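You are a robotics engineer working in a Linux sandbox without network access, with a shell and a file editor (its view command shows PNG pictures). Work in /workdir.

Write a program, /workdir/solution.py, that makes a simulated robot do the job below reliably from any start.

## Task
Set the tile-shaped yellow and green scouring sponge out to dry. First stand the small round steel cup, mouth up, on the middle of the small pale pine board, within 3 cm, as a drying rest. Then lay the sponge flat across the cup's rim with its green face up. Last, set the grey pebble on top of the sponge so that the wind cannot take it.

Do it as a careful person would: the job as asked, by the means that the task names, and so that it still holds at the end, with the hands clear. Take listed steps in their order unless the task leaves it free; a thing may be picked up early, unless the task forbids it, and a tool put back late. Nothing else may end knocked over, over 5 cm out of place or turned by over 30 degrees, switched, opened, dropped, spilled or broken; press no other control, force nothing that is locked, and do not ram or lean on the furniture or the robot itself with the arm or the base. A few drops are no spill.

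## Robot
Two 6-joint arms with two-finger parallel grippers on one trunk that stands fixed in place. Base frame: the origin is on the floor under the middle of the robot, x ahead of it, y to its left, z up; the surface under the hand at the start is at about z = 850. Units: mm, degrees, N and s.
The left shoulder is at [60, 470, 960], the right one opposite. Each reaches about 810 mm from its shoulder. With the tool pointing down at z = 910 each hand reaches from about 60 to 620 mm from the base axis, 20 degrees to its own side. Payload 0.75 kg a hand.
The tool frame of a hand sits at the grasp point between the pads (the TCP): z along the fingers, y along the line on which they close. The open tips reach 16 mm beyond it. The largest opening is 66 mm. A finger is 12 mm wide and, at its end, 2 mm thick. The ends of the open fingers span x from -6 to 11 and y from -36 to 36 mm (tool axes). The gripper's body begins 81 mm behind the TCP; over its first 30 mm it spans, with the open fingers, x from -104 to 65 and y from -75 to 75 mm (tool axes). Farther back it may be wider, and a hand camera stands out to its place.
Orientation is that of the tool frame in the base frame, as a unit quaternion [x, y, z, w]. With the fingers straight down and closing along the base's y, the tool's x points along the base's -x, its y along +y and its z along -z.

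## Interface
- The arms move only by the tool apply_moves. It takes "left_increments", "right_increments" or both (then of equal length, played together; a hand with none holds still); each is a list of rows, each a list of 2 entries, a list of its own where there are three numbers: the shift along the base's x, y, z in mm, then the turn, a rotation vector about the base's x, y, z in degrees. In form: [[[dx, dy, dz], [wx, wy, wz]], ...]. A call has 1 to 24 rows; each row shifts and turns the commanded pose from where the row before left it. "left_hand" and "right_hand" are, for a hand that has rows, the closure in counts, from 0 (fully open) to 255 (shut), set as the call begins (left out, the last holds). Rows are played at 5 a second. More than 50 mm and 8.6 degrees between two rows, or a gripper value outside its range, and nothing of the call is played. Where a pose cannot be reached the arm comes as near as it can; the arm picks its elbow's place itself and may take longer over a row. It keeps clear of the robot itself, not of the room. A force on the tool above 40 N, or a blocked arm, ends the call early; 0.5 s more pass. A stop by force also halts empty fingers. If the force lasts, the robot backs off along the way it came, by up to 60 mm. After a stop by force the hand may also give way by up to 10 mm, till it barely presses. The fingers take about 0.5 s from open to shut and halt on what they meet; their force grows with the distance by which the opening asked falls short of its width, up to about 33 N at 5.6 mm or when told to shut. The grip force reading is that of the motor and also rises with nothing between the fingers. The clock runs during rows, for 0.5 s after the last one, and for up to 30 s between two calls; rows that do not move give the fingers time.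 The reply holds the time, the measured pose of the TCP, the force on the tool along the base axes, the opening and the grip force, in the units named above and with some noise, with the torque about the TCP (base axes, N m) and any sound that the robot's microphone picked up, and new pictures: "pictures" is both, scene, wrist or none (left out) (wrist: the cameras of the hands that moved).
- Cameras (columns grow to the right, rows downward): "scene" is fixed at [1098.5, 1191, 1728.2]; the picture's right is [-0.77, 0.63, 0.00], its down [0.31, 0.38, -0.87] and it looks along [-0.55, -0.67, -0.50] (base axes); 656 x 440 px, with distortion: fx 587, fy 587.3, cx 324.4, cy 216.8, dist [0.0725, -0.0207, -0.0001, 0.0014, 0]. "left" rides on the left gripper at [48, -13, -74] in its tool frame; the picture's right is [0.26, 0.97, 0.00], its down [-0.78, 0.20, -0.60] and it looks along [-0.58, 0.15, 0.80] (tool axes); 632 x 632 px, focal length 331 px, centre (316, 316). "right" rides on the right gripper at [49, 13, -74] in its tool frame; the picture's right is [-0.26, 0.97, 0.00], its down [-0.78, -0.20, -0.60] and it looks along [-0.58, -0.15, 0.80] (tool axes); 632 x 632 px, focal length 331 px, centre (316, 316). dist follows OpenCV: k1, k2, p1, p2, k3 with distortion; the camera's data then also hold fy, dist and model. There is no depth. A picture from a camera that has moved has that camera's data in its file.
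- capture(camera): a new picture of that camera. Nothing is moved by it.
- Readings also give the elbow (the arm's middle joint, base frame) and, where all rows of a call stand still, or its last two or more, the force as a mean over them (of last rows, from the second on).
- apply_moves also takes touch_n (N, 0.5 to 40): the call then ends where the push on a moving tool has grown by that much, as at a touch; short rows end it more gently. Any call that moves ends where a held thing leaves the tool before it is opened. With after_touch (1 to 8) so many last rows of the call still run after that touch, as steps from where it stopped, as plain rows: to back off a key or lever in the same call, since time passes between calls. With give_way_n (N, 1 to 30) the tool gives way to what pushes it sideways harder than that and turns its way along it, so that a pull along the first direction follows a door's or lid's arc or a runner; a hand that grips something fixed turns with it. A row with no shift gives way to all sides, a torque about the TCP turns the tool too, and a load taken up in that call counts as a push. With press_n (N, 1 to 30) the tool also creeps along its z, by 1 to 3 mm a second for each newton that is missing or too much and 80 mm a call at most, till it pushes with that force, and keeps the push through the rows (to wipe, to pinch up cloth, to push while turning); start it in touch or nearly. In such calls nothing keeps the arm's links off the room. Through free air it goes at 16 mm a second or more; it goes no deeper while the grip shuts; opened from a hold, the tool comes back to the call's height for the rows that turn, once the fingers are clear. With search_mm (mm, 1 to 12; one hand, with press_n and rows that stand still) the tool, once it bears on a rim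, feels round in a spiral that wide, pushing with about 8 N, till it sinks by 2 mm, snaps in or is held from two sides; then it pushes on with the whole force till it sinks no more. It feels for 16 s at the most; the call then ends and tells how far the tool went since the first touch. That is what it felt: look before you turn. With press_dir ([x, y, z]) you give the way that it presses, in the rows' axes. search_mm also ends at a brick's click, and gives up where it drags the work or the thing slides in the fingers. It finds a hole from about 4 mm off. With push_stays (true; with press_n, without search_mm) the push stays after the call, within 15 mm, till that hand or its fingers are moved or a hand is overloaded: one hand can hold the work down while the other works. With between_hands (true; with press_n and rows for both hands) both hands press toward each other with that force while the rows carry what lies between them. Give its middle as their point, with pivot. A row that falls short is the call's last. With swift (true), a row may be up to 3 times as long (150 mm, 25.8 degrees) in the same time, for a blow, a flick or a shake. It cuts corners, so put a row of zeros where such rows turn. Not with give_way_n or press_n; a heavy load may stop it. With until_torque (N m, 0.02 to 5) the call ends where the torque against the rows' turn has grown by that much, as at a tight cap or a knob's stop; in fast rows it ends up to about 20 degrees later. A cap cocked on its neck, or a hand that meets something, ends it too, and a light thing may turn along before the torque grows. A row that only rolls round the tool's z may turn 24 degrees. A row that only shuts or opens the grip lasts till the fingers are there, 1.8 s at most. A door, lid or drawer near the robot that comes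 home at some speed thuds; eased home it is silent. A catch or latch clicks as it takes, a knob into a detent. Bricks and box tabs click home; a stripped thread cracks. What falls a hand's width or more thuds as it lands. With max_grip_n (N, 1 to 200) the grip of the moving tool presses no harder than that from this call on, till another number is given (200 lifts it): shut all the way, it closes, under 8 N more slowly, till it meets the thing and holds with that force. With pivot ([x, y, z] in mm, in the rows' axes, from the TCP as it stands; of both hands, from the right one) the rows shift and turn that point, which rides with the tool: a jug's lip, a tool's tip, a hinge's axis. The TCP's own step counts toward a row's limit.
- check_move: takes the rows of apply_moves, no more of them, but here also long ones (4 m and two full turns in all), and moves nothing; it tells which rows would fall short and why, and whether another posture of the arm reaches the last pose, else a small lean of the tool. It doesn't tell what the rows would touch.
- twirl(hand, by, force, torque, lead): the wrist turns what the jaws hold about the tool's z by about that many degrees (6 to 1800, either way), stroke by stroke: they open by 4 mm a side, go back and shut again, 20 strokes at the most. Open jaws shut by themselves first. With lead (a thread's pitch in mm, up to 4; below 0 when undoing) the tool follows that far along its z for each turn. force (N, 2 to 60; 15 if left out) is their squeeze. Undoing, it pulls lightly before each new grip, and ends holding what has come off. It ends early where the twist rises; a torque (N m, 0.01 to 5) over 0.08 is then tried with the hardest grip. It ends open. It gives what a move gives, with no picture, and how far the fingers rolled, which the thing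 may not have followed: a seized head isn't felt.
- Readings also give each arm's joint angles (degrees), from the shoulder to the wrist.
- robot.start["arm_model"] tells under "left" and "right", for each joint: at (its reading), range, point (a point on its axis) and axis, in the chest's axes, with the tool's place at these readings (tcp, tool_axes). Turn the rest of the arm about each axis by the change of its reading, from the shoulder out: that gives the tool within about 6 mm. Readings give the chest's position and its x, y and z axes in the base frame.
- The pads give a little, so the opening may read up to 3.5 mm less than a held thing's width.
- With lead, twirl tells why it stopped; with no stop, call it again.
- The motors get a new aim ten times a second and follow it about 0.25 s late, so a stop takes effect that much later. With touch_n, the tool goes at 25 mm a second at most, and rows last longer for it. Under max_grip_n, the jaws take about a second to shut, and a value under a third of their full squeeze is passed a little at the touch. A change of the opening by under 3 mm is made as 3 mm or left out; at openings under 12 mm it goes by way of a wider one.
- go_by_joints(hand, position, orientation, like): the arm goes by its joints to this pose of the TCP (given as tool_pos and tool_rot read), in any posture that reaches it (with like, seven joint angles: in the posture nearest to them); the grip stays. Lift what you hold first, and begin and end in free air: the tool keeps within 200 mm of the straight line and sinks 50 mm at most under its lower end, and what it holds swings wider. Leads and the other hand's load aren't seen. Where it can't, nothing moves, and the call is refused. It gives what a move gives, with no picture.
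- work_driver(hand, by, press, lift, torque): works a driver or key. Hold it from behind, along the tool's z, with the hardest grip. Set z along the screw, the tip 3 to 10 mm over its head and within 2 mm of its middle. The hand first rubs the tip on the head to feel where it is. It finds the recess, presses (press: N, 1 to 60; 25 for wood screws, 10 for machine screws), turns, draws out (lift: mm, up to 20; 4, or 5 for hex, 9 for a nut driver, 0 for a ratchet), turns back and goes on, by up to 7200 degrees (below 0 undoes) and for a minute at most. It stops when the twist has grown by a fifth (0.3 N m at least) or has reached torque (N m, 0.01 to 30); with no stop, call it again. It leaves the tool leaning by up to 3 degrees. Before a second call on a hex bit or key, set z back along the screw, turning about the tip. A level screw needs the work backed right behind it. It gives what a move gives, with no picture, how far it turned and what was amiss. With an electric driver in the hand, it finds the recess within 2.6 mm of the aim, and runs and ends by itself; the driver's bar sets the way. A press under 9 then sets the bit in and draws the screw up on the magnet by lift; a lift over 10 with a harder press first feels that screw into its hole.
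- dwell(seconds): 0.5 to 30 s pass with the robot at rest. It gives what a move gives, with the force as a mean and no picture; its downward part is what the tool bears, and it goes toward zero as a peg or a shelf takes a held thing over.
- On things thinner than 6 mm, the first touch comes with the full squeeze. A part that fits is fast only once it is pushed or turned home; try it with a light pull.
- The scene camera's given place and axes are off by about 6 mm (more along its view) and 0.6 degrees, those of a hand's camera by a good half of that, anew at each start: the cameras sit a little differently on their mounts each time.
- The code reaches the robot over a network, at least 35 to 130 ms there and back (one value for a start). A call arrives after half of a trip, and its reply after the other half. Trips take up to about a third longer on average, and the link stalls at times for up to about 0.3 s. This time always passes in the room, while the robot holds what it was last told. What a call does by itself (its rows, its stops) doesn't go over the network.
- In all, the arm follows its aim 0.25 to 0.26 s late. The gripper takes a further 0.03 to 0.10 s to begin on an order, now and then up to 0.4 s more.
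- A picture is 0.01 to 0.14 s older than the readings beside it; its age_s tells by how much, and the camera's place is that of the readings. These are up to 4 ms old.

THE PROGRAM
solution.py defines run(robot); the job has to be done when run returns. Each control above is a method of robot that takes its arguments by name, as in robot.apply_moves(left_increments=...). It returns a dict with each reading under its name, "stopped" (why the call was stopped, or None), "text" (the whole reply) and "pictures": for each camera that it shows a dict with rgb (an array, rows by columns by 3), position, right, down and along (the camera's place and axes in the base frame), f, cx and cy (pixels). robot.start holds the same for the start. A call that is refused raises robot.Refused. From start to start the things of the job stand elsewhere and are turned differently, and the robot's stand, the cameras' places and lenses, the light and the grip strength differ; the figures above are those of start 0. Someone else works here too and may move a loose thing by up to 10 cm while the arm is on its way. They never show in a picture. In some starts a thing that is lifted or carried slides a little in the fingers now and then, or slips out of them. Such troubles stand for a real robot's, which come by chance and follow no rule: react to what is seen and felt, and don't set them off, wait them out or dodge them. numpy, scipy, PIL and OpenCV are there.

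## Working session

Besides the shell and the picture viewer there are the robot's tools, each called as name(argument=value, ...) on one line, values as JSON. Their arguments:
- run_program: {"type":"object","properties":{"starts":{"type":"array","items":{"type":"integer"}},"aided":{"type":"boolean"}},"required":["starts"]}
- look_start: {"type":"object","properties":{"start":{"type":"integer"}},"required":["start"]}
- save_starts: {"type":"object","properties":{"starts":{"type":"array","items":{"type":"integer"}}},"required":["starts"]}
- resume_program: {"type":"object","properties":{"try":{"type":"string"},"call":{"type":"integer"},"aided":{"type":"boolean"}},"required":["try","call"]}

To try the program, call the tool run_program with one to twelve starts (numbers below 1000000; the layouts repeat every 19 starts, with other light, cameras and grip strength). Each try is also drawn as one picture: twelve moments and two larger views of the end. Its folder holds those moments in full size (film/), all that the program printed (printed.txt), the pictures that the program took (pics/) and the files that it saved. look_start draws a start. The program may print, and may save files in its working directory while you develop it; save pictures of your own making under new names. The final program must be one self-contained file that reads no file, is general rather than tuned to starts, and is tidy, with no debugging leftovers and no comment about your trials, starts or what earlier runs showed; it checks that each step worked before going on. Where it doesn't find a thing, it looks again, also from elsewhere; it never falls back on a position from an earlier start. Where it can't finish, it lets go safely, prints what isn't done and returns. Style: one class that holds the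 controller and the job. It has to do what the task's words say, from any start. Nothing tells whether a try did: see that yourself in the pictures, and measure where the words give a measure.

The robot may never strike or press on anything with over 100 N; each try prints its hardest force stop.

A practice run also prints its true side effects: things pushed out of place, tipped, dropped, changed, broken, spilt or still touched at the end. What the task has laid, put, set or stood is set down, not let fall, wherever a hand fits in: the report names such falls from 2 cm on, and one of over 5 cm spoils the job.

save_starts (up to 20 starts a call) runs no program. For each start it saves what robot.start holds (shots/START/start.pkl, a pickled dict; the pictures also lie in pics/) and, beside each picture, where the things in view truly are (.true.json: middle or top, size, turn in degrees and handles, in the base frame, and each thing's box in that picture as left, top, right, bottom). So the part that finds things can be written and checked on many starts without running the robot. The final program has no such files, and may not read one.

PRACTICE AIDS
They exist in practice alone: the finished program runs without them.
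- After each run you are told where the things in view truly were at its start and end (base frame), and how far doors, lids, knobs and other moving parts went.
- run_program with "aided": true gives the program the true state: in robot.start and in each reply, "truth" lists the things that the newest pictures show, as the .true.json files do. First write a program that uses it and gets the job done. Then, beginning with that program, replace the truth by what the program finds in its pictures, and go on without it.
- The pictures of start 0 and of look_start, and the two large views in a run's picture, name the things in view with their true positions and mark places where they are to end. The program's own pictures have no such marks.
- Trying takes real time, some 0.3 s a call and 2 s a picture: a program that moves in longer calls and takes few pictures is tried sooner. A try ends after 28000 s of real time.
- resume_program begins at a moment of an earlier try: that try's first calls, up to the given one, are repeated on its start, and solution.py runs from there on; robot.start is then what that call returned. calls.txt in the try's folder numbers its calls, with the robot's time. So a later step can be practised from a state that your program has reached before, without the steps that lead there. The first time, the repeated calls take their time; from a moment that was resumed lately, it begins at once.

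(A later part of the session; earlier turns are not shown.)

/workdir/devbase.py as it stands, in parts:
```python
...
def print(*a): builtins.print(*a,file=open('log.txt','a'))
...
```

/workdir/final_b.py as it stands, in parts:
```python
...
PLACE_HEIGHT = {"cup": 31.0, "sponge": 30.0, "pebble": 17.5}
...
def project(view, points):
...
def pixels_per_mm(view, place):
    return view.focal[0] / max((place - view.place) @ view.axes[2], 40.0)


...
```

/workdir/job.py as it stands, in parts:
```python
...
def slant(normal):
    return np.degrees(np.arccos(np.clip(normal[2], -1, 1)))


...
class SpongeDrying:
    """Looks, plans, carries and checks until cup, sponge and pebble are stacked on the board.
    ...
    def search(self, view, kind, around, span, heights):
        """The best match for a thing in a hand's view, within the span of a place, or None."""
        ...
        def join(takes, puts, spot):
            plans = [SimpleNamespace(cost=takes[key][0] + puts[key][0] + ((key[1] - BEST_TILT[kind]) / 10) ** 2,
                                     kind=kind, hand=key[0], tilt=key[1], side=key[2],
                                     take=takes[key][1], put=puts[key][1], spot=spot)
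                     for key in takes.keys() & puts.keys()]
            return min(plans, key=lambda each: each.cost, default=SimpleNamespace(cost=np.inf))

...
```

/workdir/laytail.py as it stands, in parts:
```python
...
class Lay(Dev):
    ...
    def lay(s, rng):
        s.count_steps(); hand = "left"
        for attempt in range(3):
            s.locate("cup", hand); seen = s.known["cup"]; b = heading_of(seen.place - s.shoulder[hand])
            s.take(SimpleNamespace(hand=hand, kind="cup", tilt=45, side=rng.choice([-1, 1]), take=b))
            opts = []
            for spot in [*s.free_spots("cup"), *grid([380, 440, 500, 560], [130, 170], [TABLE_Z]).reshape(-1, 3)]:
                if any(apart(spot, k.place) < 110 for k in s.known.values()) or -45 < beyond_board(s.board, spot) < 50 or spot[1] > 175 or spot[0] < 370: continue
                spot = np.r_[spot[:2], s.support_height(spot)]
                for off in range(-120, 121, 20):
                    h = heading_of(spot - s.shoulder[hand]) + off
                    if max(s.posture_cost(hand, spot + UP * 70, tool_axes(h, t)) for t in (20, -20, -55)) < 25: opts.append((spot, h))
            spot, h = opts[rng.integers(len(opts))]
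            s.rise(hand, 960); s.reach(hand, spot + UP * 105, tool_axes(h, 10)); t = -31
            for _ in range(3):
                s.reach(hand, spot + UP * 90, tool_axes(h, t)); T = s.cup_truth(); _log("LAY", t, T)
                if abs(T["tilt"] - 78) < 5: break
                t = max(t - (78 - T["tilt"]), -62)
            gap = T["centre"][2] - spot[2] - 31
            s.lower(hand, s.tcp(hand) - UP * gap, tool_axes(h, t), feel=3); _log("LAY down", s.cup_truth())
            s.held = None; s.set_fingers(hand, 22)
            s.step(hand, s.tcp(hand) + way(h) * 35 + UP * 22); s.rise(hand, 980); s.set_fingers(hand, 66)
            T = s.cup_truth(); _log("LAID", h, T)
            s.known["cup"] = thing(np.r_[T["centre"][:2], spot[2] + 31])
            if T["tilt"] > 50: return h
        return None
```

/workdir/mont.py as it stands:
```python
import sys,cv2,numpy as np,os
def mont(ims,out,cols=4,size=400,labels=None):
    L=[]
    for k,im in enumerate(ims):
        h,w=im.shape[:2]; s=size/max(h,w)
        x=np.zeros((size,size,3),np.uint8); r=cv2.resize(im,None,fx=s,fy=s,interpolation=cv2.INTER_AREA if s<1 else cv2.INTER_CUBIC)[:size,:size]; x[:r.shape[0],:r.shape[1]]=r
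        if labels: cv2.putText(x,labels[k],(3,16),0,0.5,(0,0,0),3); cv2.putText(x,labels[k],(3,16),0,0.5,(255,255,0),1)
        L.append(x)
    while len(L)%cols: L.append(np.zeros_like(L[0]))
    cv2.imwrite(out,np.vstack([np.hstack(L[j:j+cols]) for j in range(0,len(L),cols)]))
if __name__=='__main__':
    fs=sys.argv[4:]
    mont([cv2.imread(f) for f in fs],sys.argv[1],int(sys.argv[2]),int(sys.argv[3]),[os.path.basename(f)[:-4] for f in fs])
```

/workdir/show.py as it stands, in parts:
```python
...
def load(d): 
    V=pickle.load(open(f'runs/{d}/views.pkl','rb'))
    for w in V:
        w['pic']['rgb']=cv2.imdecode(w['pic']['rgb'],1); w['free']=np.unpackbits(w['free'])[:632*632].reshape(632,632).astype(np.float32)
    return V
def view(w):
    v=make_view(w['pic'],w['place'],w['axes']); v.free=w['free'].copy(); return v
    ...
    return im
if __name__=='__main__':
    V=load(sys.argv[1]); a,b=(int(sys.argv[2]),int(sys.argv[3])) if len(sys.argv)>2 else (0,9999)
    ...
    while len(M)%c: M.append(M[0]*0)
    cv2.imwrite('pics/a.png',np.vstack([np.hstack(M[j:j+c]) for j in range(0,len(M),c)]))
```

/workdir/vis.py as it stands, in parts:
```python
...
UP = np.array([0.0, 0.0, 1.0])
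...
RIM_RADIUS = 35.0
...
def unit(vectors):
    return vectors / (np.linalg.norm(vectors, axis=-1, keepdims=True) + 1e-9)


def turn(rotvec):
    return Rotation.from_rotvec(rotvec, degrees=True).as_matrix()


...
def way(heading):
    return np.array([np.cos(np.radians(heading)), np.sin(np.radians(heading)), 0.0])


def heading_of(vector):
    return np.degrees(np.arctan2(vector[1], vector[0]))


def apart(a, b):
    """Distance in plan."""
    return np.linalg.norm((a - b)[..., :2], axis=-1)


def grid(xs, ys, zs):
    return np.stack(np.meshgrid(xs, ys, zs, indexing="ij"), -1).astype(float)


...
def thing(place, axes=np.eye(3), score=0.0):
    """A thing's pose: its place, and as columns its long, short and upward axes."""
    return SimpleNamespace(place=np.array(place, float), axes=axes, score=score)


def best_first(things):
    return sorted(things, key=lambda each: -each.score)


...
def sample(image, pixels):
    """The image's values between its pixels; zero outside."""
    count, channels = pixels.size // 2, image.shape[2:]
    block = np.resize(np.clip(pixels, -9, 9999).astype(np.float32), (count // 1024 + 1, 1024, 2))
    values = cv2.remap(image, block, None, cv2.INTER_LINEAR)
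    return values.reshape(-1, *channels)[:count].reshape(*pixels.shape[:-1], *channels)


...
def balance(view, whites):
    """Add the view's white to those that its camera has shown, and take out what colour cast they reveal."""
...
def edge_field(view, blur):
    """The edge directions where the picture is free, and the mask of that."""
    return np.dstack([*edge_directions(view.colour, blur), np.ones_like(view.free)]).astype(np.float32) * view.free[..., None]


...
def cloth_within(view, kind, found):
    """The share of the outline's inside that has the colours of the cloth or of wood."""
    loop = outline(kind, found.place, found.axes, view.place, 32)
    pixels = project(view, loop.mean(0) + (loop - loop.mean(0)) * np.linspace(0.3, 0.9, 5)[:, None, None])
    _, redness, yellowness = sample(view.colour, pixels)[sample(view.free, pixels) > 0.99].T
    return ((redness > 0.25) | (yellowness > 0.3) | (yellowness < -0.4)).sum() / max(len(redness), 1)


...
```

```bash
cd /workdir && grep -n "TEXT" runs/034_start304/log.txt | cut -c1-400; sed -i 's/s.take(SimpleNamespace(hand=hand, kind="cup", tilt=45, side=rng.choice(\[-1, 1\]), take=b))/s.take(SimpleNamespace(hand=hand, kind="cup", tilt=45 if apart(seen.place, s.shoulder[hand]) > 590 else 30, side=rng.choice([-1, 1]), take=b))/' laytail.py && cat vis.py job.py devtail.py laytail.py laydata.py > solution.py; python3 -c "import solution"
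```

```text
38:   TEXT 2, -0.0001, 1.0]]
40:   TEXT 7, -0.0001, 1.0]]
```

run_program(starts=[305,306,307,308,309,310,311,312,313,314], aided=true)

```text
start 305: the program ran to its end; ended at 141 s after 95 calls; force stops 0; side effects: pastry ring tipped; picture: runs/035_start305/film.png
truly, at the start (base frame, mm): pastry ring middle [677.0, 215.0, 865.0], turned -144.0 degrees; pine board middle [553.0, -38.0, 857.0], turned 96.0 degrees; scouring sponge middle [408.0, -333.0, 865.0]; cloth weight middle [490.0, 232.0, 867.0], turned -108.0 degrees
truly, at the end (base frame, mm): pastry ring middle [-145.0, 234.0, 31.0], turned -150.0 degrees; pine board middle [553.0, -38.0, 857.0], turned 96.0 degrees; scouring sponge middle [408.0, -333.0, 865.0]; cloth weight middle [490.0, 232.0, 867.0], turned -108.0 degrees
mouth 37 bearing -45 tilt after 89

start 306: the program ran to its end; ended at 148 s after 101 calls; force stops 0; side effects: none; picture: runs/035_start306/film.png
truly, at the start (base frame, mm): pastry ring middle [597.0, 109.0, 865.0], turned -150.0 degrees; pine board middle [448.0, -117.0, 857.0], turned -81.0 degrees; scouring sponge middle [340.0, -303.0, 865.0]; cloth weight middle [415.0, 239.0, 867.0], turned 23.0 degrees
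truly, at the end (base frame, mm): pastry ring middle [446.0, 51.0, 865.0], turned 95.0 degrees; pine board middle [448.0, -117.0, 857.0], turned -81.0 degrees; scouring sponge middle [340.0, -303.0, 865.0]; cloth weight middle [415.0, 239.0, 867.0], turned 23.0 degrees
mouth -154 bearing -51 tilt after 0

start 307: the program ran to its end; ended at 141 s after 96 calls; force stops 0; side effects: none; picture: runs/035_start307/film.png
truly, at the start (base frame, mm): pastry ring middle [487.0, 180.0, 865.0], turned -21.0 degrees; pine board middle [478.0, -82.0, 857.0], turned 25.0 degrees; scouring sponge middle [509.0, -337.0, 865.0]; cloth weight middle [381.0, 165.0, 867.0], turned 31.0 degrees
truly, at the end (base frame, mm): pastry ring middle [482.0, 91.0, 865.0], turned 44.0 degrees; pine board middle [544.0, -121.0, 857.0], turned 25.0 degrees; scouring sponge middle [509.0, -337.0, 865.0]; cloth weight middle [381.0, 165.0, 867.0], turned 31.0 degrees
mouth 64 bearing -38 tilt after 0

start 308: the program ran to its end; ended at 141 s after 96 calls; force stops 0; side effects: none; picture: runs/035_start308/film.png
truly, at the start (base frame, mm): pastry ring middle [554.0, 212.0, 865.0], turned 36.0 degrees; pine board middle [465.0, -19.0, 857.0], turned -122.0 degrees; scouring sponge middle [549.0, -333.0, 865.0]; cloth weight middle [439.0, 213.0, 867.0], turned -158.0 degrees
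truly, at the end (base frame, mm): pastry ring middle [343.0, 98.0, 865.0], turned 147.0 degrees; pine board middle [465.0, -19.0, 857.0], turned -122.0 degrees; scouring sponge middle [549.0, -333.0, 865.0]; cloth weight middle [439.0, 213.0, 867.0], turned -158.0 degrees
mouth 53 bearing -48 tilt after 0

start 309: the program ran to its end; ended at 35 s after 27 calls; force stops 0; side effects: pastry ring is still touched; picture: runs/035_start309/film.png
truly, at the start (base frame, mm): pastry ring middle [580.0, 144.0, 865.0], turned -35.0 degrees; pine board middle [396.0, -77.0, 857.0], turned -161.0 degrees; scouring sponge middle [377.0, -293.0, 865.0]; cloth weight middle [481.0, 155.0, 867.0], turned 143.0 degrees
truly, at the end (base frame, mm): pastry ring middle [569.0, 143.0, 865.0], turned -17.0 degrees; pine board middle [396.0, -77.0, 857.0], turned -161.0 degrees; scouring sponge middle [377.0, -293.0, 865.0]; cloth weight middle [481.0, 155.0, 867.0], turned 143.0 degrees; open sandwich middle [942.0, 117.0, 881.0]
le "solution.py", line 1328, in run
    h = d.lay(rng)
  File "solution.py", line 1311, in lay
    spot, h = opts[rng.integers(len(opts))]
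                   ~~~~~~~~~~~~^^^^^^^^^^^
  File "numpy/random/_generator.pyx", line 677, in numpy.random._generator.Generator.integers
  File "numpy/random/_bounded_integers.pyx", line 1334, in numpy.random._bounded_integers._rand_int64
ValueError: high <= 0

start 310: the program ran to its end; ended at 143 s after 95 calls; force stops 0; side effects: none; picture: runs/035_start310/film.png
truly, at the start (base frame, mm): pastry ring middle [625.0, 296.0, 865.0], turned -107.0 degrees; pine board middle [578.0, 30.0, 857.0], turned 175.0 degrees; scouring sponge middle [360.0, -153.0, 865.0]; cloth weight middle [400.0, 221.0, 867.0], turned 27.0 degrees
truly, at the end (base frame, mm): pastry ring middle [355.0, -18.0, 865.0], turned -64.0 degrees; pine board middle [578.0, 30.0, 857.0], turned 175.0 degrees; scouring sponge middle [360.0, -153.0, 865.0]; cloth weight middle [400.0, 221.0, 867.0], turned 27.0 degrees
mouth 46 bearing -55 tilt after 0

start 311: the program ran to its end; ended at 145 s after 99 calls; force stops 0; side effects: none; picture: runs/035_start311/film.png
truly, at the start (base frame, mm): pastry ring middle [541.0, 185.0, 865.0], turned -172.0 degrees; pine board middle [447.0, -107.0, 857.0], turned 79.0 degrees; scouring sponge middle [375.0, -289.0, 865.0]; cloth weight middle [351.0, 132.0, 867.0], turned 75.0 degrees
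truly, at the end (base frame, mm): pastry ring middle [548.0, 181.0, 865.0], turned 129.0 degrees; pine board middle [447.0, -107.0, 857.0], turned 79.0 degrees; scouring sponge middle [375.0, -289.0, 865.0]; cloth weight middle [351.0, 132.0, 867.0], turned 75.0 degrees; open sandwich middle [942.0, 117.0, 881.0]
mouth -134 bearing -35 tilt after 0

start 312: the program ran to its end; ended at 145 s after 94 calls; force stops 0; side effects: none; picture: runs/035_start312/film.png
truly, at the start (base frame, mm): pastry ring middle [495.0, 188.0, 865.0], turned -17.0 degrees; pine board middle [438.0, -95.0, 857.0], turned 110.0 degrees; scouring sponge middle [341.0, -327.0, 865.0]; cloth weight middle [340.0, 181.0, 867.0], turned -111.0 degrees
truly, at the end (base frame, mm): pastry ring middle [469.0, 161.0, 865.0], turned -148.0 degrees; pine board middle [438.0, -95.0, 857.0], turned 110.0 degrees; scouring sponge middle [341.0, -327.0, 865.0]
mouth -142 bearing -41 tilt after 0

start 313: the program ran to its end; ended at 24 s after 16 calls; force stops 0; side effects: none; picture: runs/035_start313/film.png
truly, at the start (base frame, mm): pastry ring middle [644.0, 195.0, 865.0], turned -111.0 degrees; pine board middle [406.0, 18.0, 857.0], turned 101.0 degrees; scouring sponge middle [580.0, -268.0, 865.0]; cloth weight middle [384.0, 239.0, 867.0], turned -72.0 degrees
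truly, at the end (base frame, mm): pastry ring middle [581.0, 182.0, 865.0], turned -113.0 degrees; pine board middle [406.0, 18.0, 857.0], turned 101.0 degrees; scouring sponge middle [580.0, -268.0, 865.0]; cloth weight middle [384.0, 239.0, 867.0], turned -72.0 degrees; open sandwich middle [942.0, 167.0, 881.0]; open sandwich middle [1019.0, 172.0, 880.0]; mini sandwich middle [1028.0, 100.0, 895.0]
^^^^^^^^^^^^^^^^^^
  File "solution.py", line 972, in take
    place, axes = look()
                  ~~~~^^
  File "solution.py", line 960, in look
    self.sight(self.hand_view(hand), hand, kind)
    ~~~~~~~~~~^^^^^^^^^^^^^^^^^^^^^^^^^^^^^^^^^^
  File "solution.py", line 763, in sight
    raise RuntimeError(f"the {kind} is no longer where it was")
RuntimeError: the cup is no longer where it was

start 314: the program ran to its end; ended at 36 s after 27 calls; force stops 0; side effects: pastry ring is still touched; picture: runs/035_start314/film.png
truly, at the start (base frame, mm): pastry ring middle [547.0, 239.0, 865.0], turned 16.0 degrees; pine board middle [525.0, -42.0, 857.0], turned -144.0 degrees; scouring sponge middle [521.0, -346.0, 865.0]; cloth weight middle [378.0, 167.0, 867.0], turned -15.0 degrees
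truly, at the end (base frame, mm): pastry ring middle [548.0, 244.0, 865.0], turned 14.0 degrees; pine board middle [525.0, -42.0, 857.0], turned -144.0 degrees; scouring sponge middle [521.0, -346.0, 865.0]; cloth weight middle [378.0, 167.0, 867.0], turned -15.0 degrees; open sandwich middle [992.0, 167.0, 881.0]
le "solution.py", line 1328, in run
    h = d.lay(rng)
  File "solution.py", line 1311, in lay
    spot, h = opts[rng.integers(len(opts))]
                   ~~~~~~~~~~~~^^^^^^^^^^^
  File "numpy/random/_generator.pyx", line 677, in numpy.random._generator.Generator.integers
  File "numpy/random/_bounded_integers.pyx", line 1334, in numpy.random._bounded_integers._rand_int64
ValueError: high <= 0
```

```bash
cd /workdir && for r in 305 312 308; do echo == $r; grep "^LA\|^NUDGE" runs/035_start$r/log.txt | sed "s/'name': 'pastry ring', //; s/'size.*'yaw/'yaw/; s/, 'foot.*//" | cut -c1-150; done; grep -B9 -A9 "NUDGE 40" runs/035_start305/log.txt | grep " by "; python3 - <<'E'
from show import *
for r in ('035_start312',):
    for w in load(r): print(w['n'], w['truth'].get('cloth weight',{}).get('centre'))
E
```

```text
== 305
LAY -31 {'centre': [382.0, 144.0, 924.0], 'yaw': -78.0, 'tilt': 63
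LAY -46 {'centre': [381.0, 142.0, 927.0], 'yaw': -71.0, 'tilt': 78
LAY down {'centre': [382.0, 142.0, 888.0], 'yaw': -71.0, 'tilt': 78
LAID 36.86667509782107 {'centre': [388.0, 144.0, 882.0], 'yaw': -66.0, 'tilt': 82
NUDGE 40 {'centre': [388.0, 144.0, 882.0], 'yaw': -66.0, 'tilt': 82
NUDGE 25 {'centre': [388.0, 144.0, 882.0], 'yaw': -66.0, 'tilt': 82
NUDGE 10 {'centre': [357.0, 129.0, 874.0], 'yaw': -75.0, 'tilt': 18
NUDGE -5 {'centre': [-90.0, 271.0, 42.0], 'yaw': 71.0, 'tilt': 76
NUDGE -20 {'centre': [-145.0, 234.0, 31.0], 'yaw': -150.0, 'tilt': 89
== 312
LAY -31 {'centre': [438.0, 150.0, 940.0], 'yaw': -147.0, 'tilt': 53
LAY -56 {'centre': [435.0, 143.0, 952.0], 'yaw': -157.0, 'tilt': 78
LAY down {'centre': [436.0, 141.0, 889.0], 'yaw': -158.0, 'tilt': 77
LAID -141.84353270140608 {'centre': [432.0, 147.0, 882.0], 'yaw': -114.0, 'tilt': 79
NUDGE 40 {'centre': [432.0, 147.0, 882.0], 'yaw': -114.0, 'tilt': 79
NUDGE 25 {'centre': [432.0, 147.0, 882.0], 'yaw': -114.0, 'tilt': 79
NUDGE 10 {'centre': [436.0, 148.0, 883.0], 'yaw': -126.0, 'tilt': 73
NUDGE -5 {'centre': [469.0, 161.0, 865.0], 'yaw': -148.0, 'tilt': 0
NUDGE -20 {'centre': [469.0, 161.0, 865.0], 'yaw': -148.0, 'tilt': 0
== 308
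LAY -31 {'centre': [350.0, 137.0, 926.0], 'yaw': 136.0, 'tilt': 56
LAY -53 {'centre': [352.0, 135.0, 942.0], 'yaw': 145.0, 'tilt': 78
LAY down {'centre': [351.0, 135.0, 882.0], 'yaw': 145.0, 'tilt': 78
LAID 53.26482090133155 {'centre': [358.0, 136.0, 882.0], 'yaw': 157.0, 'tilt': 82
NUDGE 40 {'centre': [358.0, 136.0, 882.0], 'yaw': 157.0, 'tilt': 82
NUDGE 25 {'centre': [357.0, 135.0, 882.0], 'yaw': 156.0, 'tilt': 80
NUDGE 10 {'centre': [343.0, 98.0, 865.0], 'yaw': 147.0, 'tilt': 0
NUDGE -5 {'centre': [343.0, 98.0, 865.0], 'yaw': 147.0, 'tilt': 0
NUDGE -20 {'centre': [343.0, 98.0, 865.0], 'yaw': 147.0, 'tilt': 0
      #78 l by [ 64.9  12.3 -40.9] at [429.1 175.5 963.5] lag [2.5 0.4 1.5] w 0.0 reach 522 F 19
      #79 l by [  2.9   1.5 -21.4] at [435.8 174.8 946.6] lag [-1.3  2.6 -3. ] w 0.0 reach 515 F 7
      #80 l by [ -3.8   2.2 -13.8] at [431.5 178.3 931.5] lag [-0.8  1.3 -1.6] w 0.0 reach 507 F 8
      #81 l by [ 0.5 -1.3 -7. ] at [432.2 178.2 926. ] lag [-1.   0.1 -3.1] w 0.0 reach 506 F 6
      #82 l by [-0.2 -1.2 -4.5] at [432.7 177.5 922. ] lag [-1.7 -0.4 -3.6] w 0.0 reach 505 F 7
      #83 l by [-0.7 -0.5 -4. ] at [432.1 177.1 918.3] lag [-1.8 -0.5 -3.9] w 0.0 reach 504 F 7
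      #84 l by [-0.1 -0.1 -2.3] at [431.2 177.5 915.7] lag [-1.  -1.  -3.6] w 0.0 reach 502 F 8
      #85 l by [-11.2  -9.5   0.3] at [419.8 169.  910.4] lag [-0.8 -2.   2. ] w 0.0 reach 499 F 3
      #87 l by [-11.8 -10.    5.6] at [407.4 158.6 908.2] lag [-0.2 -1.6  9.8] w 0.0 reach 497 F 15
      #89 l by [-11.4  -8.6   7.8] at [395.5 150.1 910.8] lag [ 0.3 -1.7 15. ] w 0.0 reach 494 F 22
      #91 l by [-11.5  -9.1   5.2] at [383.9 140.3 916.5] lag [ 0.4 -1.  14.5] w 0.0 reach 492 F 22
      #93 l by [-11.9  -8.3  -0.5] at [372.7 131.  916. ] lag [-0.3  0.  14.5] w 0.0 reach 491 F 21
53 [340.0, 181.0, 867.0]
57 [340.0, 181.0, 867.0]
62 [340.0, 181.0, 867.0]
64 [340.0, 181.0, 867.0]
66 [340.0, 181.0, 867.0]
68 [340.0, 181.0, 867.0]
72 [340.0, 181.0, 867.0]
```

View /workdir/runs/035_start305/film.png

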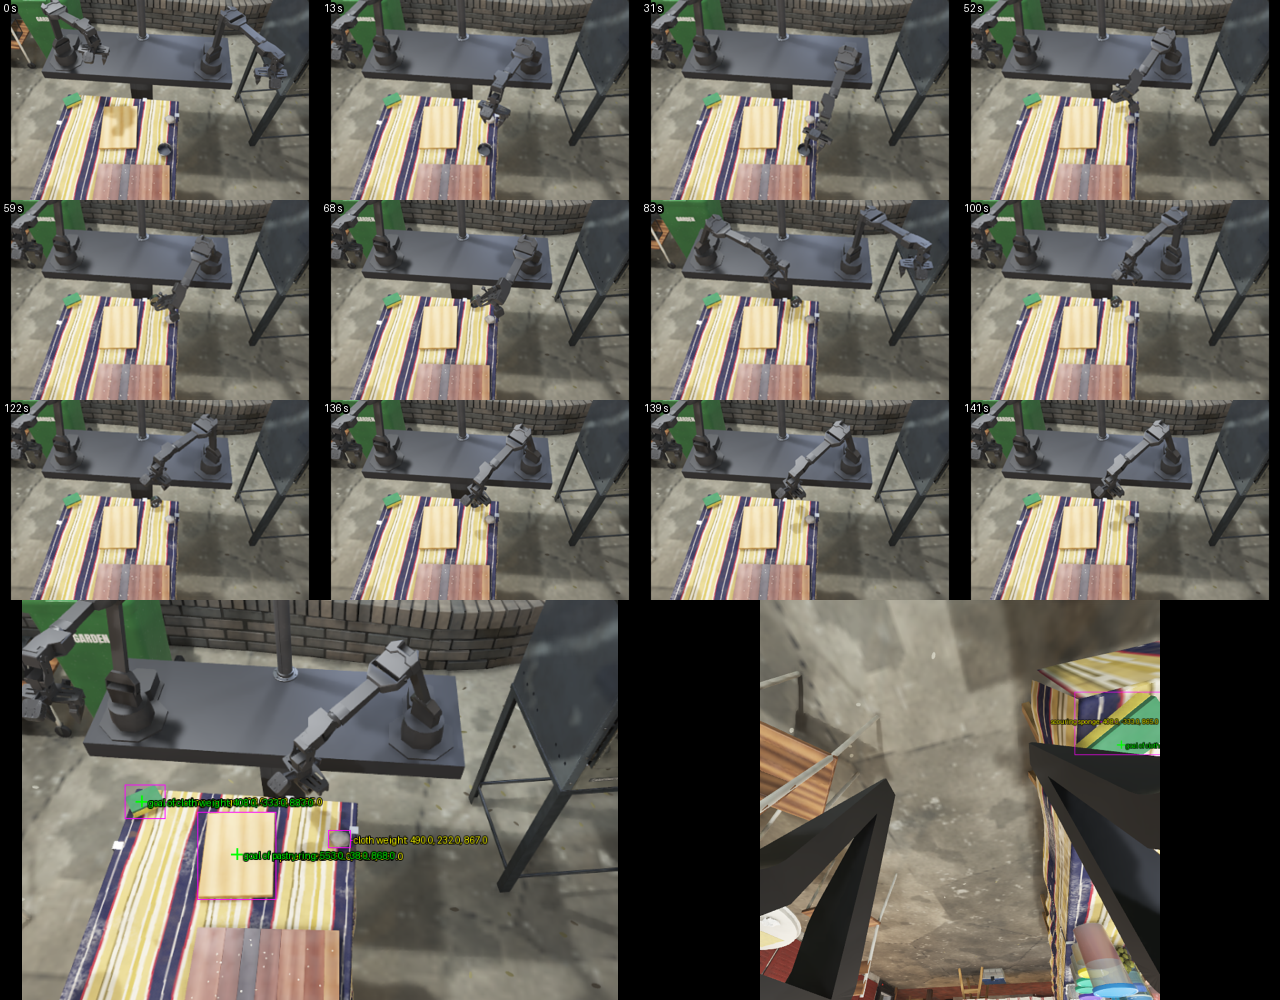

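```bash
cd /workdir && cat > m1.py <<'E'
from show import *
import glob
def data():
    D=[]
    for f in sorted(glob.glob('runs/03[45]_start*/views.pkl')):
        r=f.split('/')[1]
        for w in load(r):
            if 'mouth' in w: w['run']=r; D.append(w)
    return D
if __name__=='__main__':
    D=data(); M=[]
    for w in D:
        v=view(w); c=np.array(w['truth']['pastry ring']['centre']); p=project(v,c); s=pixels_per_mm(v,c)*62
        A=np.array([[s/66,0,p[0]-s],[0,s/66,p[1]-s]]); im=cv2.warpAffine(w['pic']['rgb'][...,::-1],A,(132,132),flags=cv2.WARP_INVERSE_MAP|cv2.INTER_LINEAR)
        cv2.putText(im,f"{len(M)} {w['run'][-3:]}",(2,11),0,.4,(0,255,255),1); M.append(im)
    while len(M)%12: M.append(M[0]*0)
    cv2.imwrite('pics/a.png',np.vstack([np.hstack(M[j:j+12]) for j in range(0,len(M),12)])); print(len(D))
E
python3 m1.py
```

```text
70
```

View /workdir/pics/a.png

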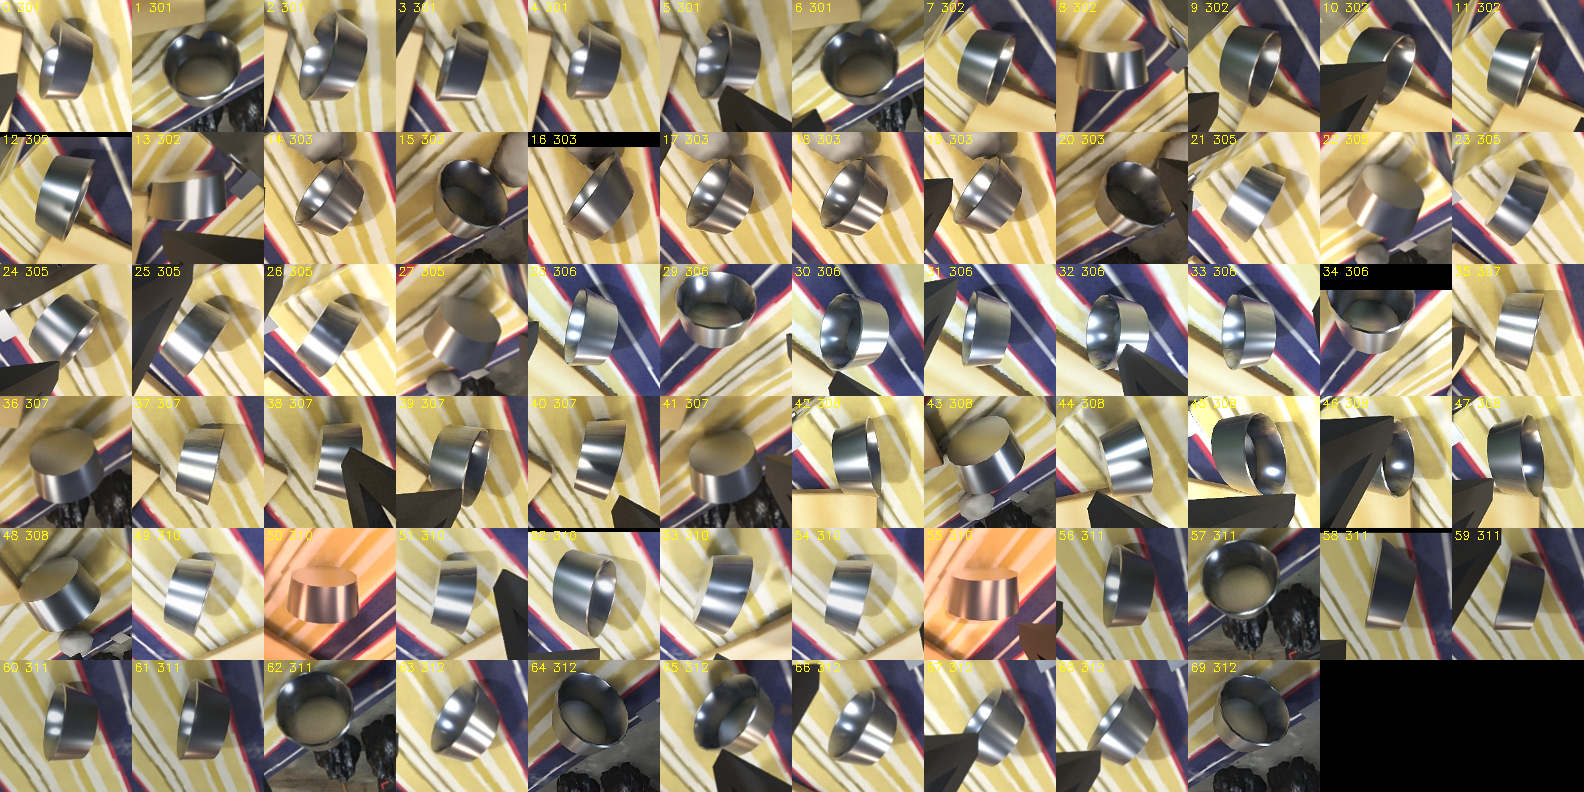

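```bash
cd /workdir && cat > ly.py <<'E'
from vis import *
BASE_RADIUS = 29.0
LYING_TILT = 80.0

def lying_scores(view, field, places, axes):
    """How much each place looks like the cup on its side: edges along what shows of rim and base, bare steel on top."""
    mouth, angles = axes[:, 2], np.linspace(0, 2 * np.pi, 28, endpoint=False)[:, None]
    spokes = np.cos(angles) * axes[:, 0] + np.sin(angles) * axes[:, 1]
    wall_normals = spokes - mouth * (RIM_RADIUS - BASE_RADIUS) / 31
    rim, base = (places[:, None] + 15.5 * end * mouth + radius * spokes for end, radius in ((1, RIM_RADIUS), (-1, BASE_RADIUS)))
    facing = ((view.place - rim) * wall_normals).sum(-1) > 0
    agreed, length = 0, 0
    def add(pixels, along, shown):
        nonlocal agreed, length
        size = np.linalg.norm(along, axis=-1) * shown
        tx, ty = np.moveaxis(unit(along), -1, 0)
        cos2, sin2, free = np.moveaxis(sample(field, pixels), -1, 0)
        agreed = agreed + (size * (cos2 * (ty * ty - tx * tx) - sin2 * 2 * tx * ty)).sum(-1)
        length = length + (size * (0.6 + 0.4 * free)).sum(-1)
    loops = project(view, rim), project(view, base)
    for ring, loop, end in zip((rim, base), loops, (1, -1)):
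        add(loop, (np.roll(loop, 1, 1) - np.roll(loop, -1, 1)) / 2, facing | (end * (view.place - ring) @ mouth > 0))
    side = facing & ~(np.roll(facing, 1, 1) & np.roll(facing, -1, 1))
    for share in (0.25, 0.5, 0.75):
        add(loops[0] * share + loops[1] * (1 - share), (loops[0] - loops[1]) / 3, side)
    top = (loops[0] + loops[1])[:, wall_normals[:, 2] > 0.7] / 2
    _, redness, yellowness = np.moveaxis(sample(view.colour, top), -1, 0)
    steel = ((np.abs(redness) < 0.2) & (np.abs(yellowness + 0.07) < 0.27)).mean(-1)
    return agreed / length * (0.4 + 0.6 * steel)


def find_lying_cup(view, places):
    """The best match for the cup on its side on a grid of places."""
    field = edge_field(view, 2.0 * pixels_per_mm(view, places.mean(0)))
    def best_at(places, heading):
        axes = turn(way(heading + 90) * LYING_TILT)
        scores = lying_scores(view, field, places, axes)
        return thing(places[scores.argmax()], axes, scores.max())
    near = grid(*[np.arange(-6, 6.1, 2)] * 2, [-8, 0, 8]).reshape(-1, 3)
    rough = best_first(best_at(places, heading) for heading in range(0, 360, 15))[:6]
    return best_first(best_at(each.place + near, heading_of(each.axes[:, 2]) + more) for each in rough for more in (-8, -4, 0, 4, 8))[0]
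E
cat > m2.py <<'E'
from m1 import *
import ly,time,sys
from multiprocessing import Pool
D=data()
def one(i):
    w=D[i]; v=view(w); wh=[]; balance(v,wh); c=np.array(w['truth']['pastry ring']['centre']); st=np.arange(-120,121,4.); t=time.time()
    f=ly.find_lying_cup(v,(np.r_[w['lead'][:2],0]+grid(st,st,[882])).reshape(-1,3))
    return i,w['run'][-3:],w['hand'][0],f.score,f.place-c,(heading_of(f.axes[:,2])-w['mouth']+180)%360-180,time.time()-t,f
if __name__=='__main__':
    R=Pool(2).map(one,range(len(D))); M=[]
    for i,r,h,sc,e,dh,t,f in R:
        print(f"{i}:{r}{h} {sc:.2f} e{np.hypot(*e[:2]):.0f} h{dh:.0f}",end='\n' if i%7==6 else ' | ')
        w=D[i]; v=view(w); im=w['pic']['rgb'][...,::-1].copy(); a=np.linspace(0,6.283,24)[:,None]; sp=np.cos(a)*f.axes[:,0]+np.sin(a)*f.axes[:,1]
        for end,rad,col in((1,35,(255,0,255)),(-1,ly.BASE_RADIUS,(0,255,0))):
            for q in project(v,f.place+15.5*end*f.axes[:,2]+rad*sp): cv2.circle(im,tuple(np.clip(q,-99,999).round().astype(int)),1,col,-1)
        c=np.array(w['truth']['pastry ring']['centre']); p=project(v,c); s=pixels_per_mm(v,c)*62
        A=np.array([[s/66,0,p[0]-s],[0,s/66,p[1]-s]]); im=cv2.warpAffine(im,A,(132,132),flags=cv2.WARP_INVERSE_MAP|cv2.INTER_LINEAR); cv2.putText(im,f"{i}",(2,11),0,.4,(0,255,255),1); M.append(im)
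    while len(M)%12: M.append(M[0]*0)
    cv2.imwrite('pics/a.png',np.vstack([np.hstack(M[j:j+12]) for j in range(0,len(M),12)])); print('time',t)
E
OMP_NUM_THREADS=1 python3 m2.py
```

```text
0:301l 0.65 e111 h-140 | 1:301r 0.61 e2 h-12 | 2:301l 0.59 e0 h3 | 3:301l 0.62 e89 h36 | 4:301l 0.61 e81 h-128 | 5:301l 0.58 e90 h44 | 6:301r 0.68 e10 h-1
7:302l 0.63 e53 h-136 | 8:302r 0.54 e78 h59 | 9:302l 0.62 e64 h-136 | 10:302l 0.60 e67 h-136 | 11:302l 0.72 e8 h-12 | 12:302l 0.69 e7 h-12 | 13:302r 0.70 e183 h-140
14:303l 0.71 e84 h-132 | 15:303r 0.56 e15 h-5 | 16:303l 0.56 e110 h59 | 17:303l 0.72 e92 h48 | 18:303l 0.71 e95 h-129 | 19:303l 0.69 e84 h-132 | 20:303r 0.66 e153 h-125
21:305l 0.68 e9 h-11 | 22:305r 0.51 e2 h-7 | 23:305l 0.58 e8 h-7 | 24:305l 0.65 e51 h-127 | 25:305l 0.67 e11 h-11 | 26:305l 0.68 e11 h-11 | 27:305r 0.49 e2 h-11
28:306l 0.64 e81 h68 | 29:306r 0.66 e63 h-120 | 30:306l 0.71 e5 h11 | 31:306l 0.57 e164 h-120 | 32:306l 0.66 e90 h64 | 33:306l 0.63 e172 h-120 | 34:306r 0.65 e53 h-120
35:307l 0.66 e68 h26 | 36:307r 0.54 e84 h-101 | 37:307l 0.65 e69 h-158 | 38:307l 0.64 e68 h22 | 39:307l 0.68 e67 h-161 | 40:307l 0.72 e4 h-8 | 41:307r 0.66 e169 h26
42:308l 0.63 e69 h37 | 43:308r 0.61 e6 h22 | 44:308l 0.66 e1 h15 | 45:308l 0.61 e71 h-143 | 46:308l 0.64 e82 h-139 | 47:308l 0.66 e2 h15 | 48:308r 0.64 e7 h18
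49:310l 0.69 e66 h-136 | 50:310r 0.60 e170 h-132 | 51:310l 0.65 e14 h-9 | 52:310l 0.64 e10 h-8 | 53:310l 0.70 e7 h-5 | 54:310l 0.62 e11 h-8 | 55:310r 0.63 e171 h-129
56:311l 0.71 e4 h3 | 57:311r 0.49 e83 h-9 | 58:311l 0.81 e2 h6 | 59:311l 0.74 e1 h7 | 60:311l 0.68 e4 h3 | 61:311l 0.75 e4 h3 | 62:311r 0.49 e89 h100
63:312l 0.63 e81 h52 | 64:312r 0.63 e137 h22 | 65:312l 0.59 e7 h-19 | 66:312l 0.63 e7 h-16 | 67:312l 0.58 e73 h56 | 68:312l 0.66 e3 h-15 | 69:312r 0.65 e9 h-19
time 1.088331937789917
```

View /workdir/pics/a.png

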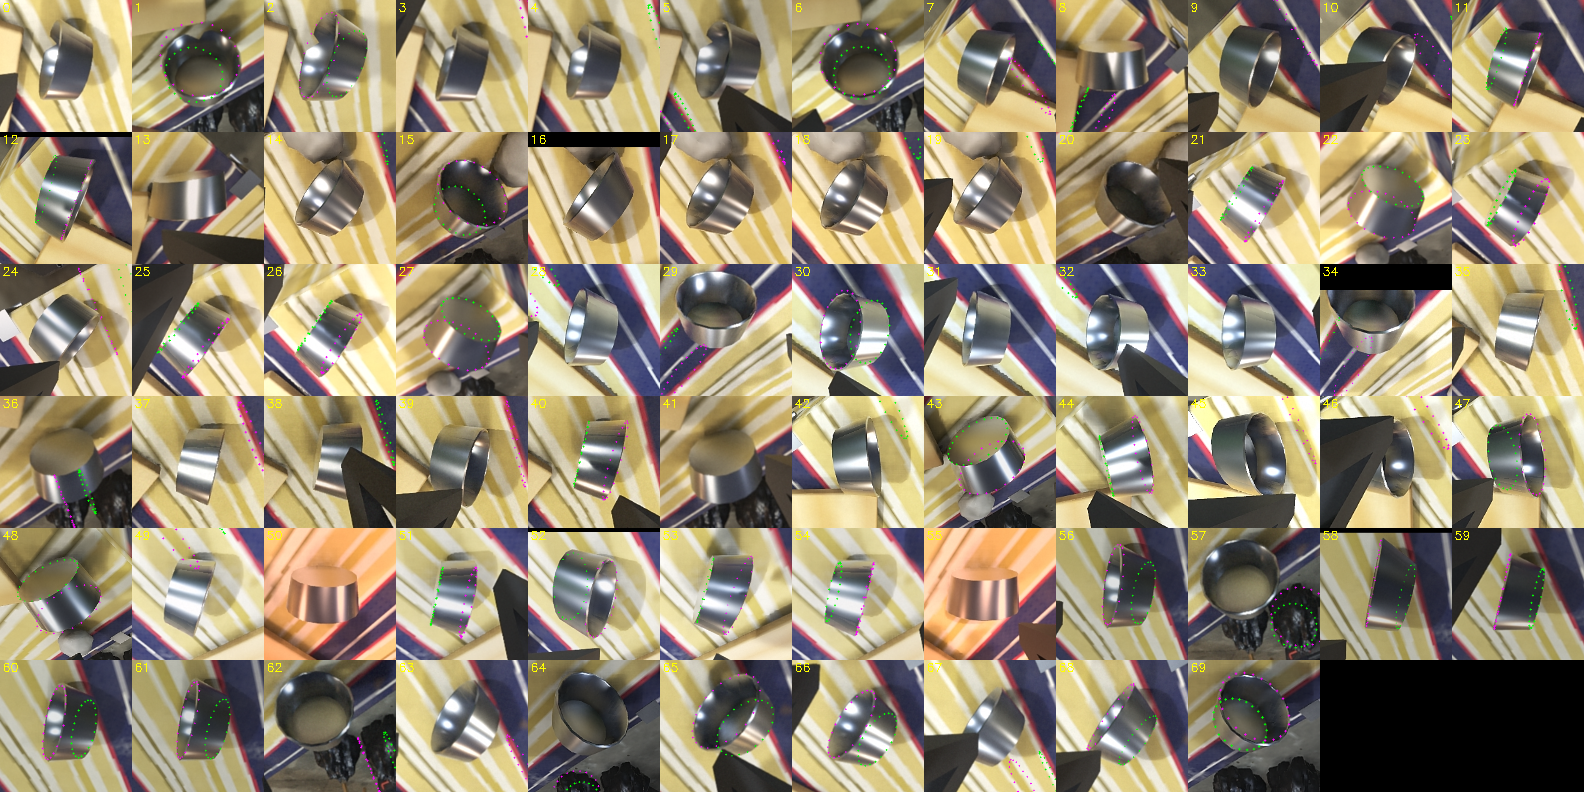

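```bash
cd /workdir && python3 - <<'E'
s=open('ly.py').read()
a=s.index('def lying_scores'); b=s.index('def find_lying_cup')
s=s[:a]+'''def lying_scores(view, field, places, axes):
    """How much each place looks like the cup on its side: bare steel on top, and edges along its outline that no stripes explain."""
    mouth, angles = axes[:, 2], np.linspace(0, 2 * np.pi, 28, endpoint=False)[:, None]
    spokes = np.cos(angles) * axes[:, 0] + np.sin(angles) * axes[:, 1]
    wall_normals = spokes - mouth * (RIM_RADIUS - BASE_RADIUS) / PLACE_HEIGHT["cup"]
    half = mouth * PLACE_HEIGHT["cup"] / 2
    rim, base = places[:, None] + half + RIM_RADIUS * spokes, places[:, None] - half + BASE_RADIUS * spokes
    facing = ((view.place - rim) * wall_normals).sum(-1) > 0
    flank = facing & ~(np.roll(facing, 1, 1) & np.roll(facing, -1, 1))
    shown = np.hstack([facing | ((view.place - rim) @ mouth > 0), facing | ((view.place - base) @ mouth < 0), flank, flank])
    rim, base = project(view, rim), project(view, base)
    pixels = np.hstack([rim, base, 0.7 * rim + 0.3 * base, 0.3 * rim + 0.7 * base])
    strokes = np.hstack([(np.roll(ring, 1, 1) - np.roll(ring, -1, 1)) / 2 for ring in (rim, base)] + [(rim - base) / 2] * 2)
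    weights = np.linalg.norm(strokes, axis=-1) * shown
    weights /= weights.sum(-1, keepdims=True)
    x, y = np.moveaxis(unit(strokes), -1, 0)
    wanted = np.stack([y * y - x * x, -2 * x * y], -1)
    wanted -= (wanted * weights[..., None]).sum(1, keepdims=True)
    edge = ((sample(field, pixels)[..., :2] * wanted).sum(-1) * weights).sum(-1) / ((wanted ** 2).sum(-1) * weights).sum(-1) ** POW
    top = np.hstack([(share * rim + (1 - share) * base)[:, wall_normals[:, 2] > 0.7] for share in (0.25, 0.5, 0.75)])
    _, redness, yellowness = np.moveaxis(sample(view.colour, top), -1, 0)
    steel = ((np.abs(redness) < 0.2) & (np.abs(yellowness + 0.07) < 0.27) & (sample(view.free, top) > 0.99)).mean(-1)
    return edge * (0.2 + 0.8 * steel)

POW=0.5
'''+s[b:]
open('ly.py','w').write(s)
E
OMP_NUM_THREADS=1 python3 m2.py
```

```text
0:301l 0.57 e2 h6 | 1:301r 0.66 e14 h-1 | 2:301l 0.57 e0 h3 | 3:301l 0.56 e2 h3 | 4:301l 0.55 e2 h6 | 5:301l 0.39 e93 h-174 | 6:301r 0.67 e10 h-1
7:302l 0.53 e0 h-16 | 8:302r 0.49 e26 h-46 | 9:302l 0.55 e6 h-5 | 10:302l 0.44 e77 h-132 | 11:302l 0.62 e8 h-12 | 12:302l 0.64 e7 h-12 | 13:302r 0.61 e183 h-136
14:303l 0.59 e4 h-13 | 15:303r 0.53 e8 h-9 | 16:303l 0.66 e6 h-13 | 17:303l 0.54 e9 h-16 | 18:303l 0.58 e8 h-16 | 19:303l 0.59 e92 h-133 | 20:303r 0.59 e9 h-5
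21:305l 0.70 e9 h-11 | 22:305r 0.52 e2 h-7 | 23:305l 0.58 e8 h-7 | 24:305l 0.52 e9 h-22 | 25:305l 0.67 e18 h-14 | 26:305l 0.68 e9 h-7 | 27:305r 0.50 e2 h-7
28:306l 0.55 e6 h11 | 29:306r 0.62 e22 h8 | 30:306l 0.68 e5 h12 | 31:306l 0.60 e9 h8 | 32:306l 0.36 e45 h60 | 33:306l 0.48 e10 h12 | 34:306r 0.47 e17 h4
35:307l 0.56 e6 h-8 | 36:307r 0.55 e3 h-11 | 37:307l 0.52 e10 h-12 | 38:307l 0.45 e72 h34 | 39:307l 0.45 e140 h-154 | 40:307l 0.71 e4 h-8 | 41:307r 0.58 e163 h30
42:308l 0.60 e2 h14 | 43:308r 0.62 e6 h22 | 44:308l 0.61 e4 h11 | 45:308l 0.57 e7 h11 | 46:308l 0.41 e97 h-132 | 47:308l 0.61 e2 h15 | 48:308r 0.65 e11 h18
49:310l 0.51 e14 h-12 | 50:310r 0.52 e113 h-117 | 51:310l 0.64 e12 h-5 | 52:310l 0.62 e7 h-12 | 53:310l 0.61 e7 h-5 | 54:310l 0.64 e15 h-12 | 55:310r 0.55 e5 h-12
56:311l 0.62 e3 h3 | 57:311r 0.65 e18 h-8 | 58:311l 0.67 e3 h10 | 59:311l 0.73 e1 h7 | 60:311l 0.63 e5 h3 | 61:311l 0.66 e4 h3 | 62:311r 0.47 e72 h-76
63:312l 0.64 e3 h-15 | 64:312r 0.62 e137 h22 | 65:312l 0.52 e75 h-117 | 66:312l 0.62 e7 h-16 | 67:312l 0.43 e4 h-15 | 68:312l 0.57 e4 h-15 | 69:312r 0.64 e9 h-19
time 1.8123583793640137
```

```bash
cd /workdir && cat > m3.py <<'E'
from m1 import *
import ly,time,sys,importlib
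from multiprocessing import Pool
exec(open('vis.py').read()+open('job.py').read())
D=data()
def V(w):
    v=view(w); balance(v,[]); return v
def sight(w,v,around,span):
    st=np.arange(-span,span+1,4.); P=(np.r_[around[:2],0]+grid(st,st,[882])).reshape(-1,3)
    pb=np.array(w['truth']['cloth weight']['centre']); P=P[apart(P,pb)>40]
    return ly.find_lying_cup(v,P) if len(P) else thing(around)
def one(i):
    w=D[i]; v=V(w); c=np.array(w['truth']['pastry ring']['centre'])
    f=sight(w,v,w['lead'],120); out=[]
    for j,u in enumerate(D):
        if u['run']==w['run'] and j!=i and u['hand']=='left' and apart(u['lead'],f.place)<70:
            g=sight(u,V(u),f.place,24); out.append(f"{g.score:.2f}{'+' if g.axes[:,2]@f.axes[:,2]>.8 else '-'}")
    s=SpongeDrying.__new__(SpongeDrying); s.known={}
    up=s.search(v,'cup',w['lead'],135,np.arange(869,911,15))
    m=way(heading_of(f.axes[:,2])); land=cloth_within(v,'cup',thing(f.place-72*m-UP*32))
    return f"{i}:{w['run'][-3:]}{w['hand'][0]} {'ok ' if apart(f.place,c)<27 else 'BAD'} {f.score:.2f} land {land:.2f} second {' '.join(out)}"+(f"  UPRIGHT sc {up.score:.2f} slant {slant(up.axes[:,2]):.0f} off {apart(up.place,c):.0f}" if up else '')
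if __name__=='__main__': print('\n'.join(Pool(2).map(one,range(len(D)))))
E
OMP_NUM_THREADS=1 python3 m3.py
```

```text
0:301l ok  0.57 land 0.50 second 0.56+
1:301r ok  0.66 land 0.29 second 0.57+ 0.58+
2:301l ok  0.57 land 0.48 second 0.57+ 0.58+
3:301l ok  0.56 land 0.52 second 0.54+ 0.54+
4:301l ok  0.55 land 0.48 second 0.56+
5:301l BAD 0.39 land 0.31 second 0.34-
6:301r ok  0.67 land 0.37 second 0.56+ 0.57+
7:302l ok  0.53 land 0.26 second 0.55+ 0.34+ 0.62+ 0.64+
8:302r ok  0.49 land 0.00 second 0.53+ 0.56+ 0.62+ 0.63+
9:302l ok  0.55 land 0.23 second 0.56+ 0.33- 0.69+ 0.65+
10:302l BAD 0.44 land 0.51 second 
11:302l ok  0.62 land 0.33 second 0.55+ 0.55+ 0.32- 0.69+
12:302l ok  0.64 land 0.35 second 0.54+ 0.55+ 0.34- 0.64+
13:302r BAD 0.61 land 0.69 second 
14:303l BAD 0.60 land 0.26 second 0.51- 0.56+ 0.63+
15:303r ok  0.54 land 0.62 second 0.53+ 0.60+ 0.55+
16:303l ok  0.66 land 0.61 second 0.62+ 0.60+ 0.57+
17:303l ok  0.54 land 0.61 second 0.60+ 0.59+ 0.55+
18:303l ok  0.58 land 0.57 second 0.62+ 0.56+
19:303l BAD 0.59 land 0.21 second 0.50- 0.57+
20:303r ok  0.59 land 0.48 second 0.61+ 0.55+ 0.60+ 0.57+
21:305l ok  0.70 land 0.11 second 0.53+ 0.70+
22:305r ok  0.51 land 0.36 second 0.70+ 0.53+ 0.70+
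23:305l ok  0.58 land 0.42 second 0.69+ 0.53+ 0.69+
24:305l ok  0.52 land 0.00 second 0.69+ 0.70+
25:305l ok  0.67 land 0.00 second 0.69+ 0.53+
26:305l ok  0.68 land 0.58 second 0.71+ 0.53+
27:305r ok  0.50 land 0.32 second 0.68+ 0.52+ 0.69+
28:306l ok  0.55 land 0.20 second 0.58+
29:306r ok  0.62 land 0.34 second 0.55+ 0.36-  UPRIGHT sc 0.85 slant 6 off 23
30:306l ok  0.68 land 0.33 second 0.55+ 0.60+
31:306l ok  0.60 land 0.20 second 0.55+
32:306l BAD 0.36 land 0.46 second 0.38+ 0.45- 0.37-
33:306l ok  0.48 land 0.08 second 0.55+ 0.55+
34:306r ok  0.47 land 0.28 second 0.55+
35:307l ok  0.56 land 0.52 second 0.40- 0.68+
36:307r ok  0.55 land 0.63 second 0.56+ 0.49+ 0.40- 0.68+
37:307l ok  0.52 land 0.39 second 0.54+ 0.39- 0.69+
38:307l BAD 0.45 land 0.39 second 0.37-
39:307l BAD 0.45 land 0.00 second 
40:307l ok  0.71 land 0.56 second 0.55+ 0.48+ 0.40-
41:307r BAD 0.58 land 0.40 second 
42:308l ok  0.60 land 0.35 second 0.61+
43:308r ok  0.62 land 0.27 second 0.60+ 0.61+
44:308l ok  0.61 land 0.22 second 0.63+ 0.61+
45:308l ok  0.57 land 0.13 second 0.62+ 0.61+
46:308l BAD 0.42 land 0.52 second 
47:308l ok  0.61 land 0.25 second 0.60+
48:308r ok  0.65 land 0.54 second 0.60+ 0.62+
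49:310l ok  0.51 land 0.14 second 0.63+ 0.64+
50:310r BAD 0.52 land 0.41 second 0.30-
51:310l ok  0.64 land 0.08 second 0.50+ 0.64+
52:310l ok  0.62 land 0.17 second 0.51+ 0.63+
53:310l ok  0.61 land 0.11 second 0.51+ 0.63+
54:310l ok  0.64 land 0.13 second 0.50+ 0.62+
55:310r ok  0.55 land 0.44 second 0.49+ 0.62+
56:311l ok  0.62 land 0.06 second 0.67+ 0.65+ 0.65+
57:311r ok  0.65 land 0.01 second 0.62+ 0.67+ 0.65+ 0.65+
58:311l ok  0.67 land 0.01 second 0.67+ 0.65+ 0.69+
59:311l ok  0.73 land 0.07 second 0.65+ 0.67+ 0.67+ 0.67+
60:311l ok  0.63 land 0.08 second 0.64+ 0.68+ 0.65+
61:311l ok  0.66 land 0.06 second 0.64+ 0.67+ 0.67+
62:311r BAD 0.47 land 0.00 second 0.41-
63:312l ok  0.64 land 0.41 second 0.64+ 0.43+ 0.57+
64:312r BAD 0.61 land 0.00 second 
65:312l BAD 0.52 land 0.17 second 0.37- 0.37-  UPRIGHT sc 0.78 slant 7 off 6
66:312l ok  0.62 land 0.47 second 0.63+ 0.42- 0.57+
67:312l ok  0.43 land 0.44 second 0.63+ 0.65+ 0.57+
68:312l ok  0.57 land 0.34 second 0.63+ 0.62+ 0.41+
69:312r ok  0.64 land 0.26 second 0.63+ 0.63+ 0.41+ 0.58+
```

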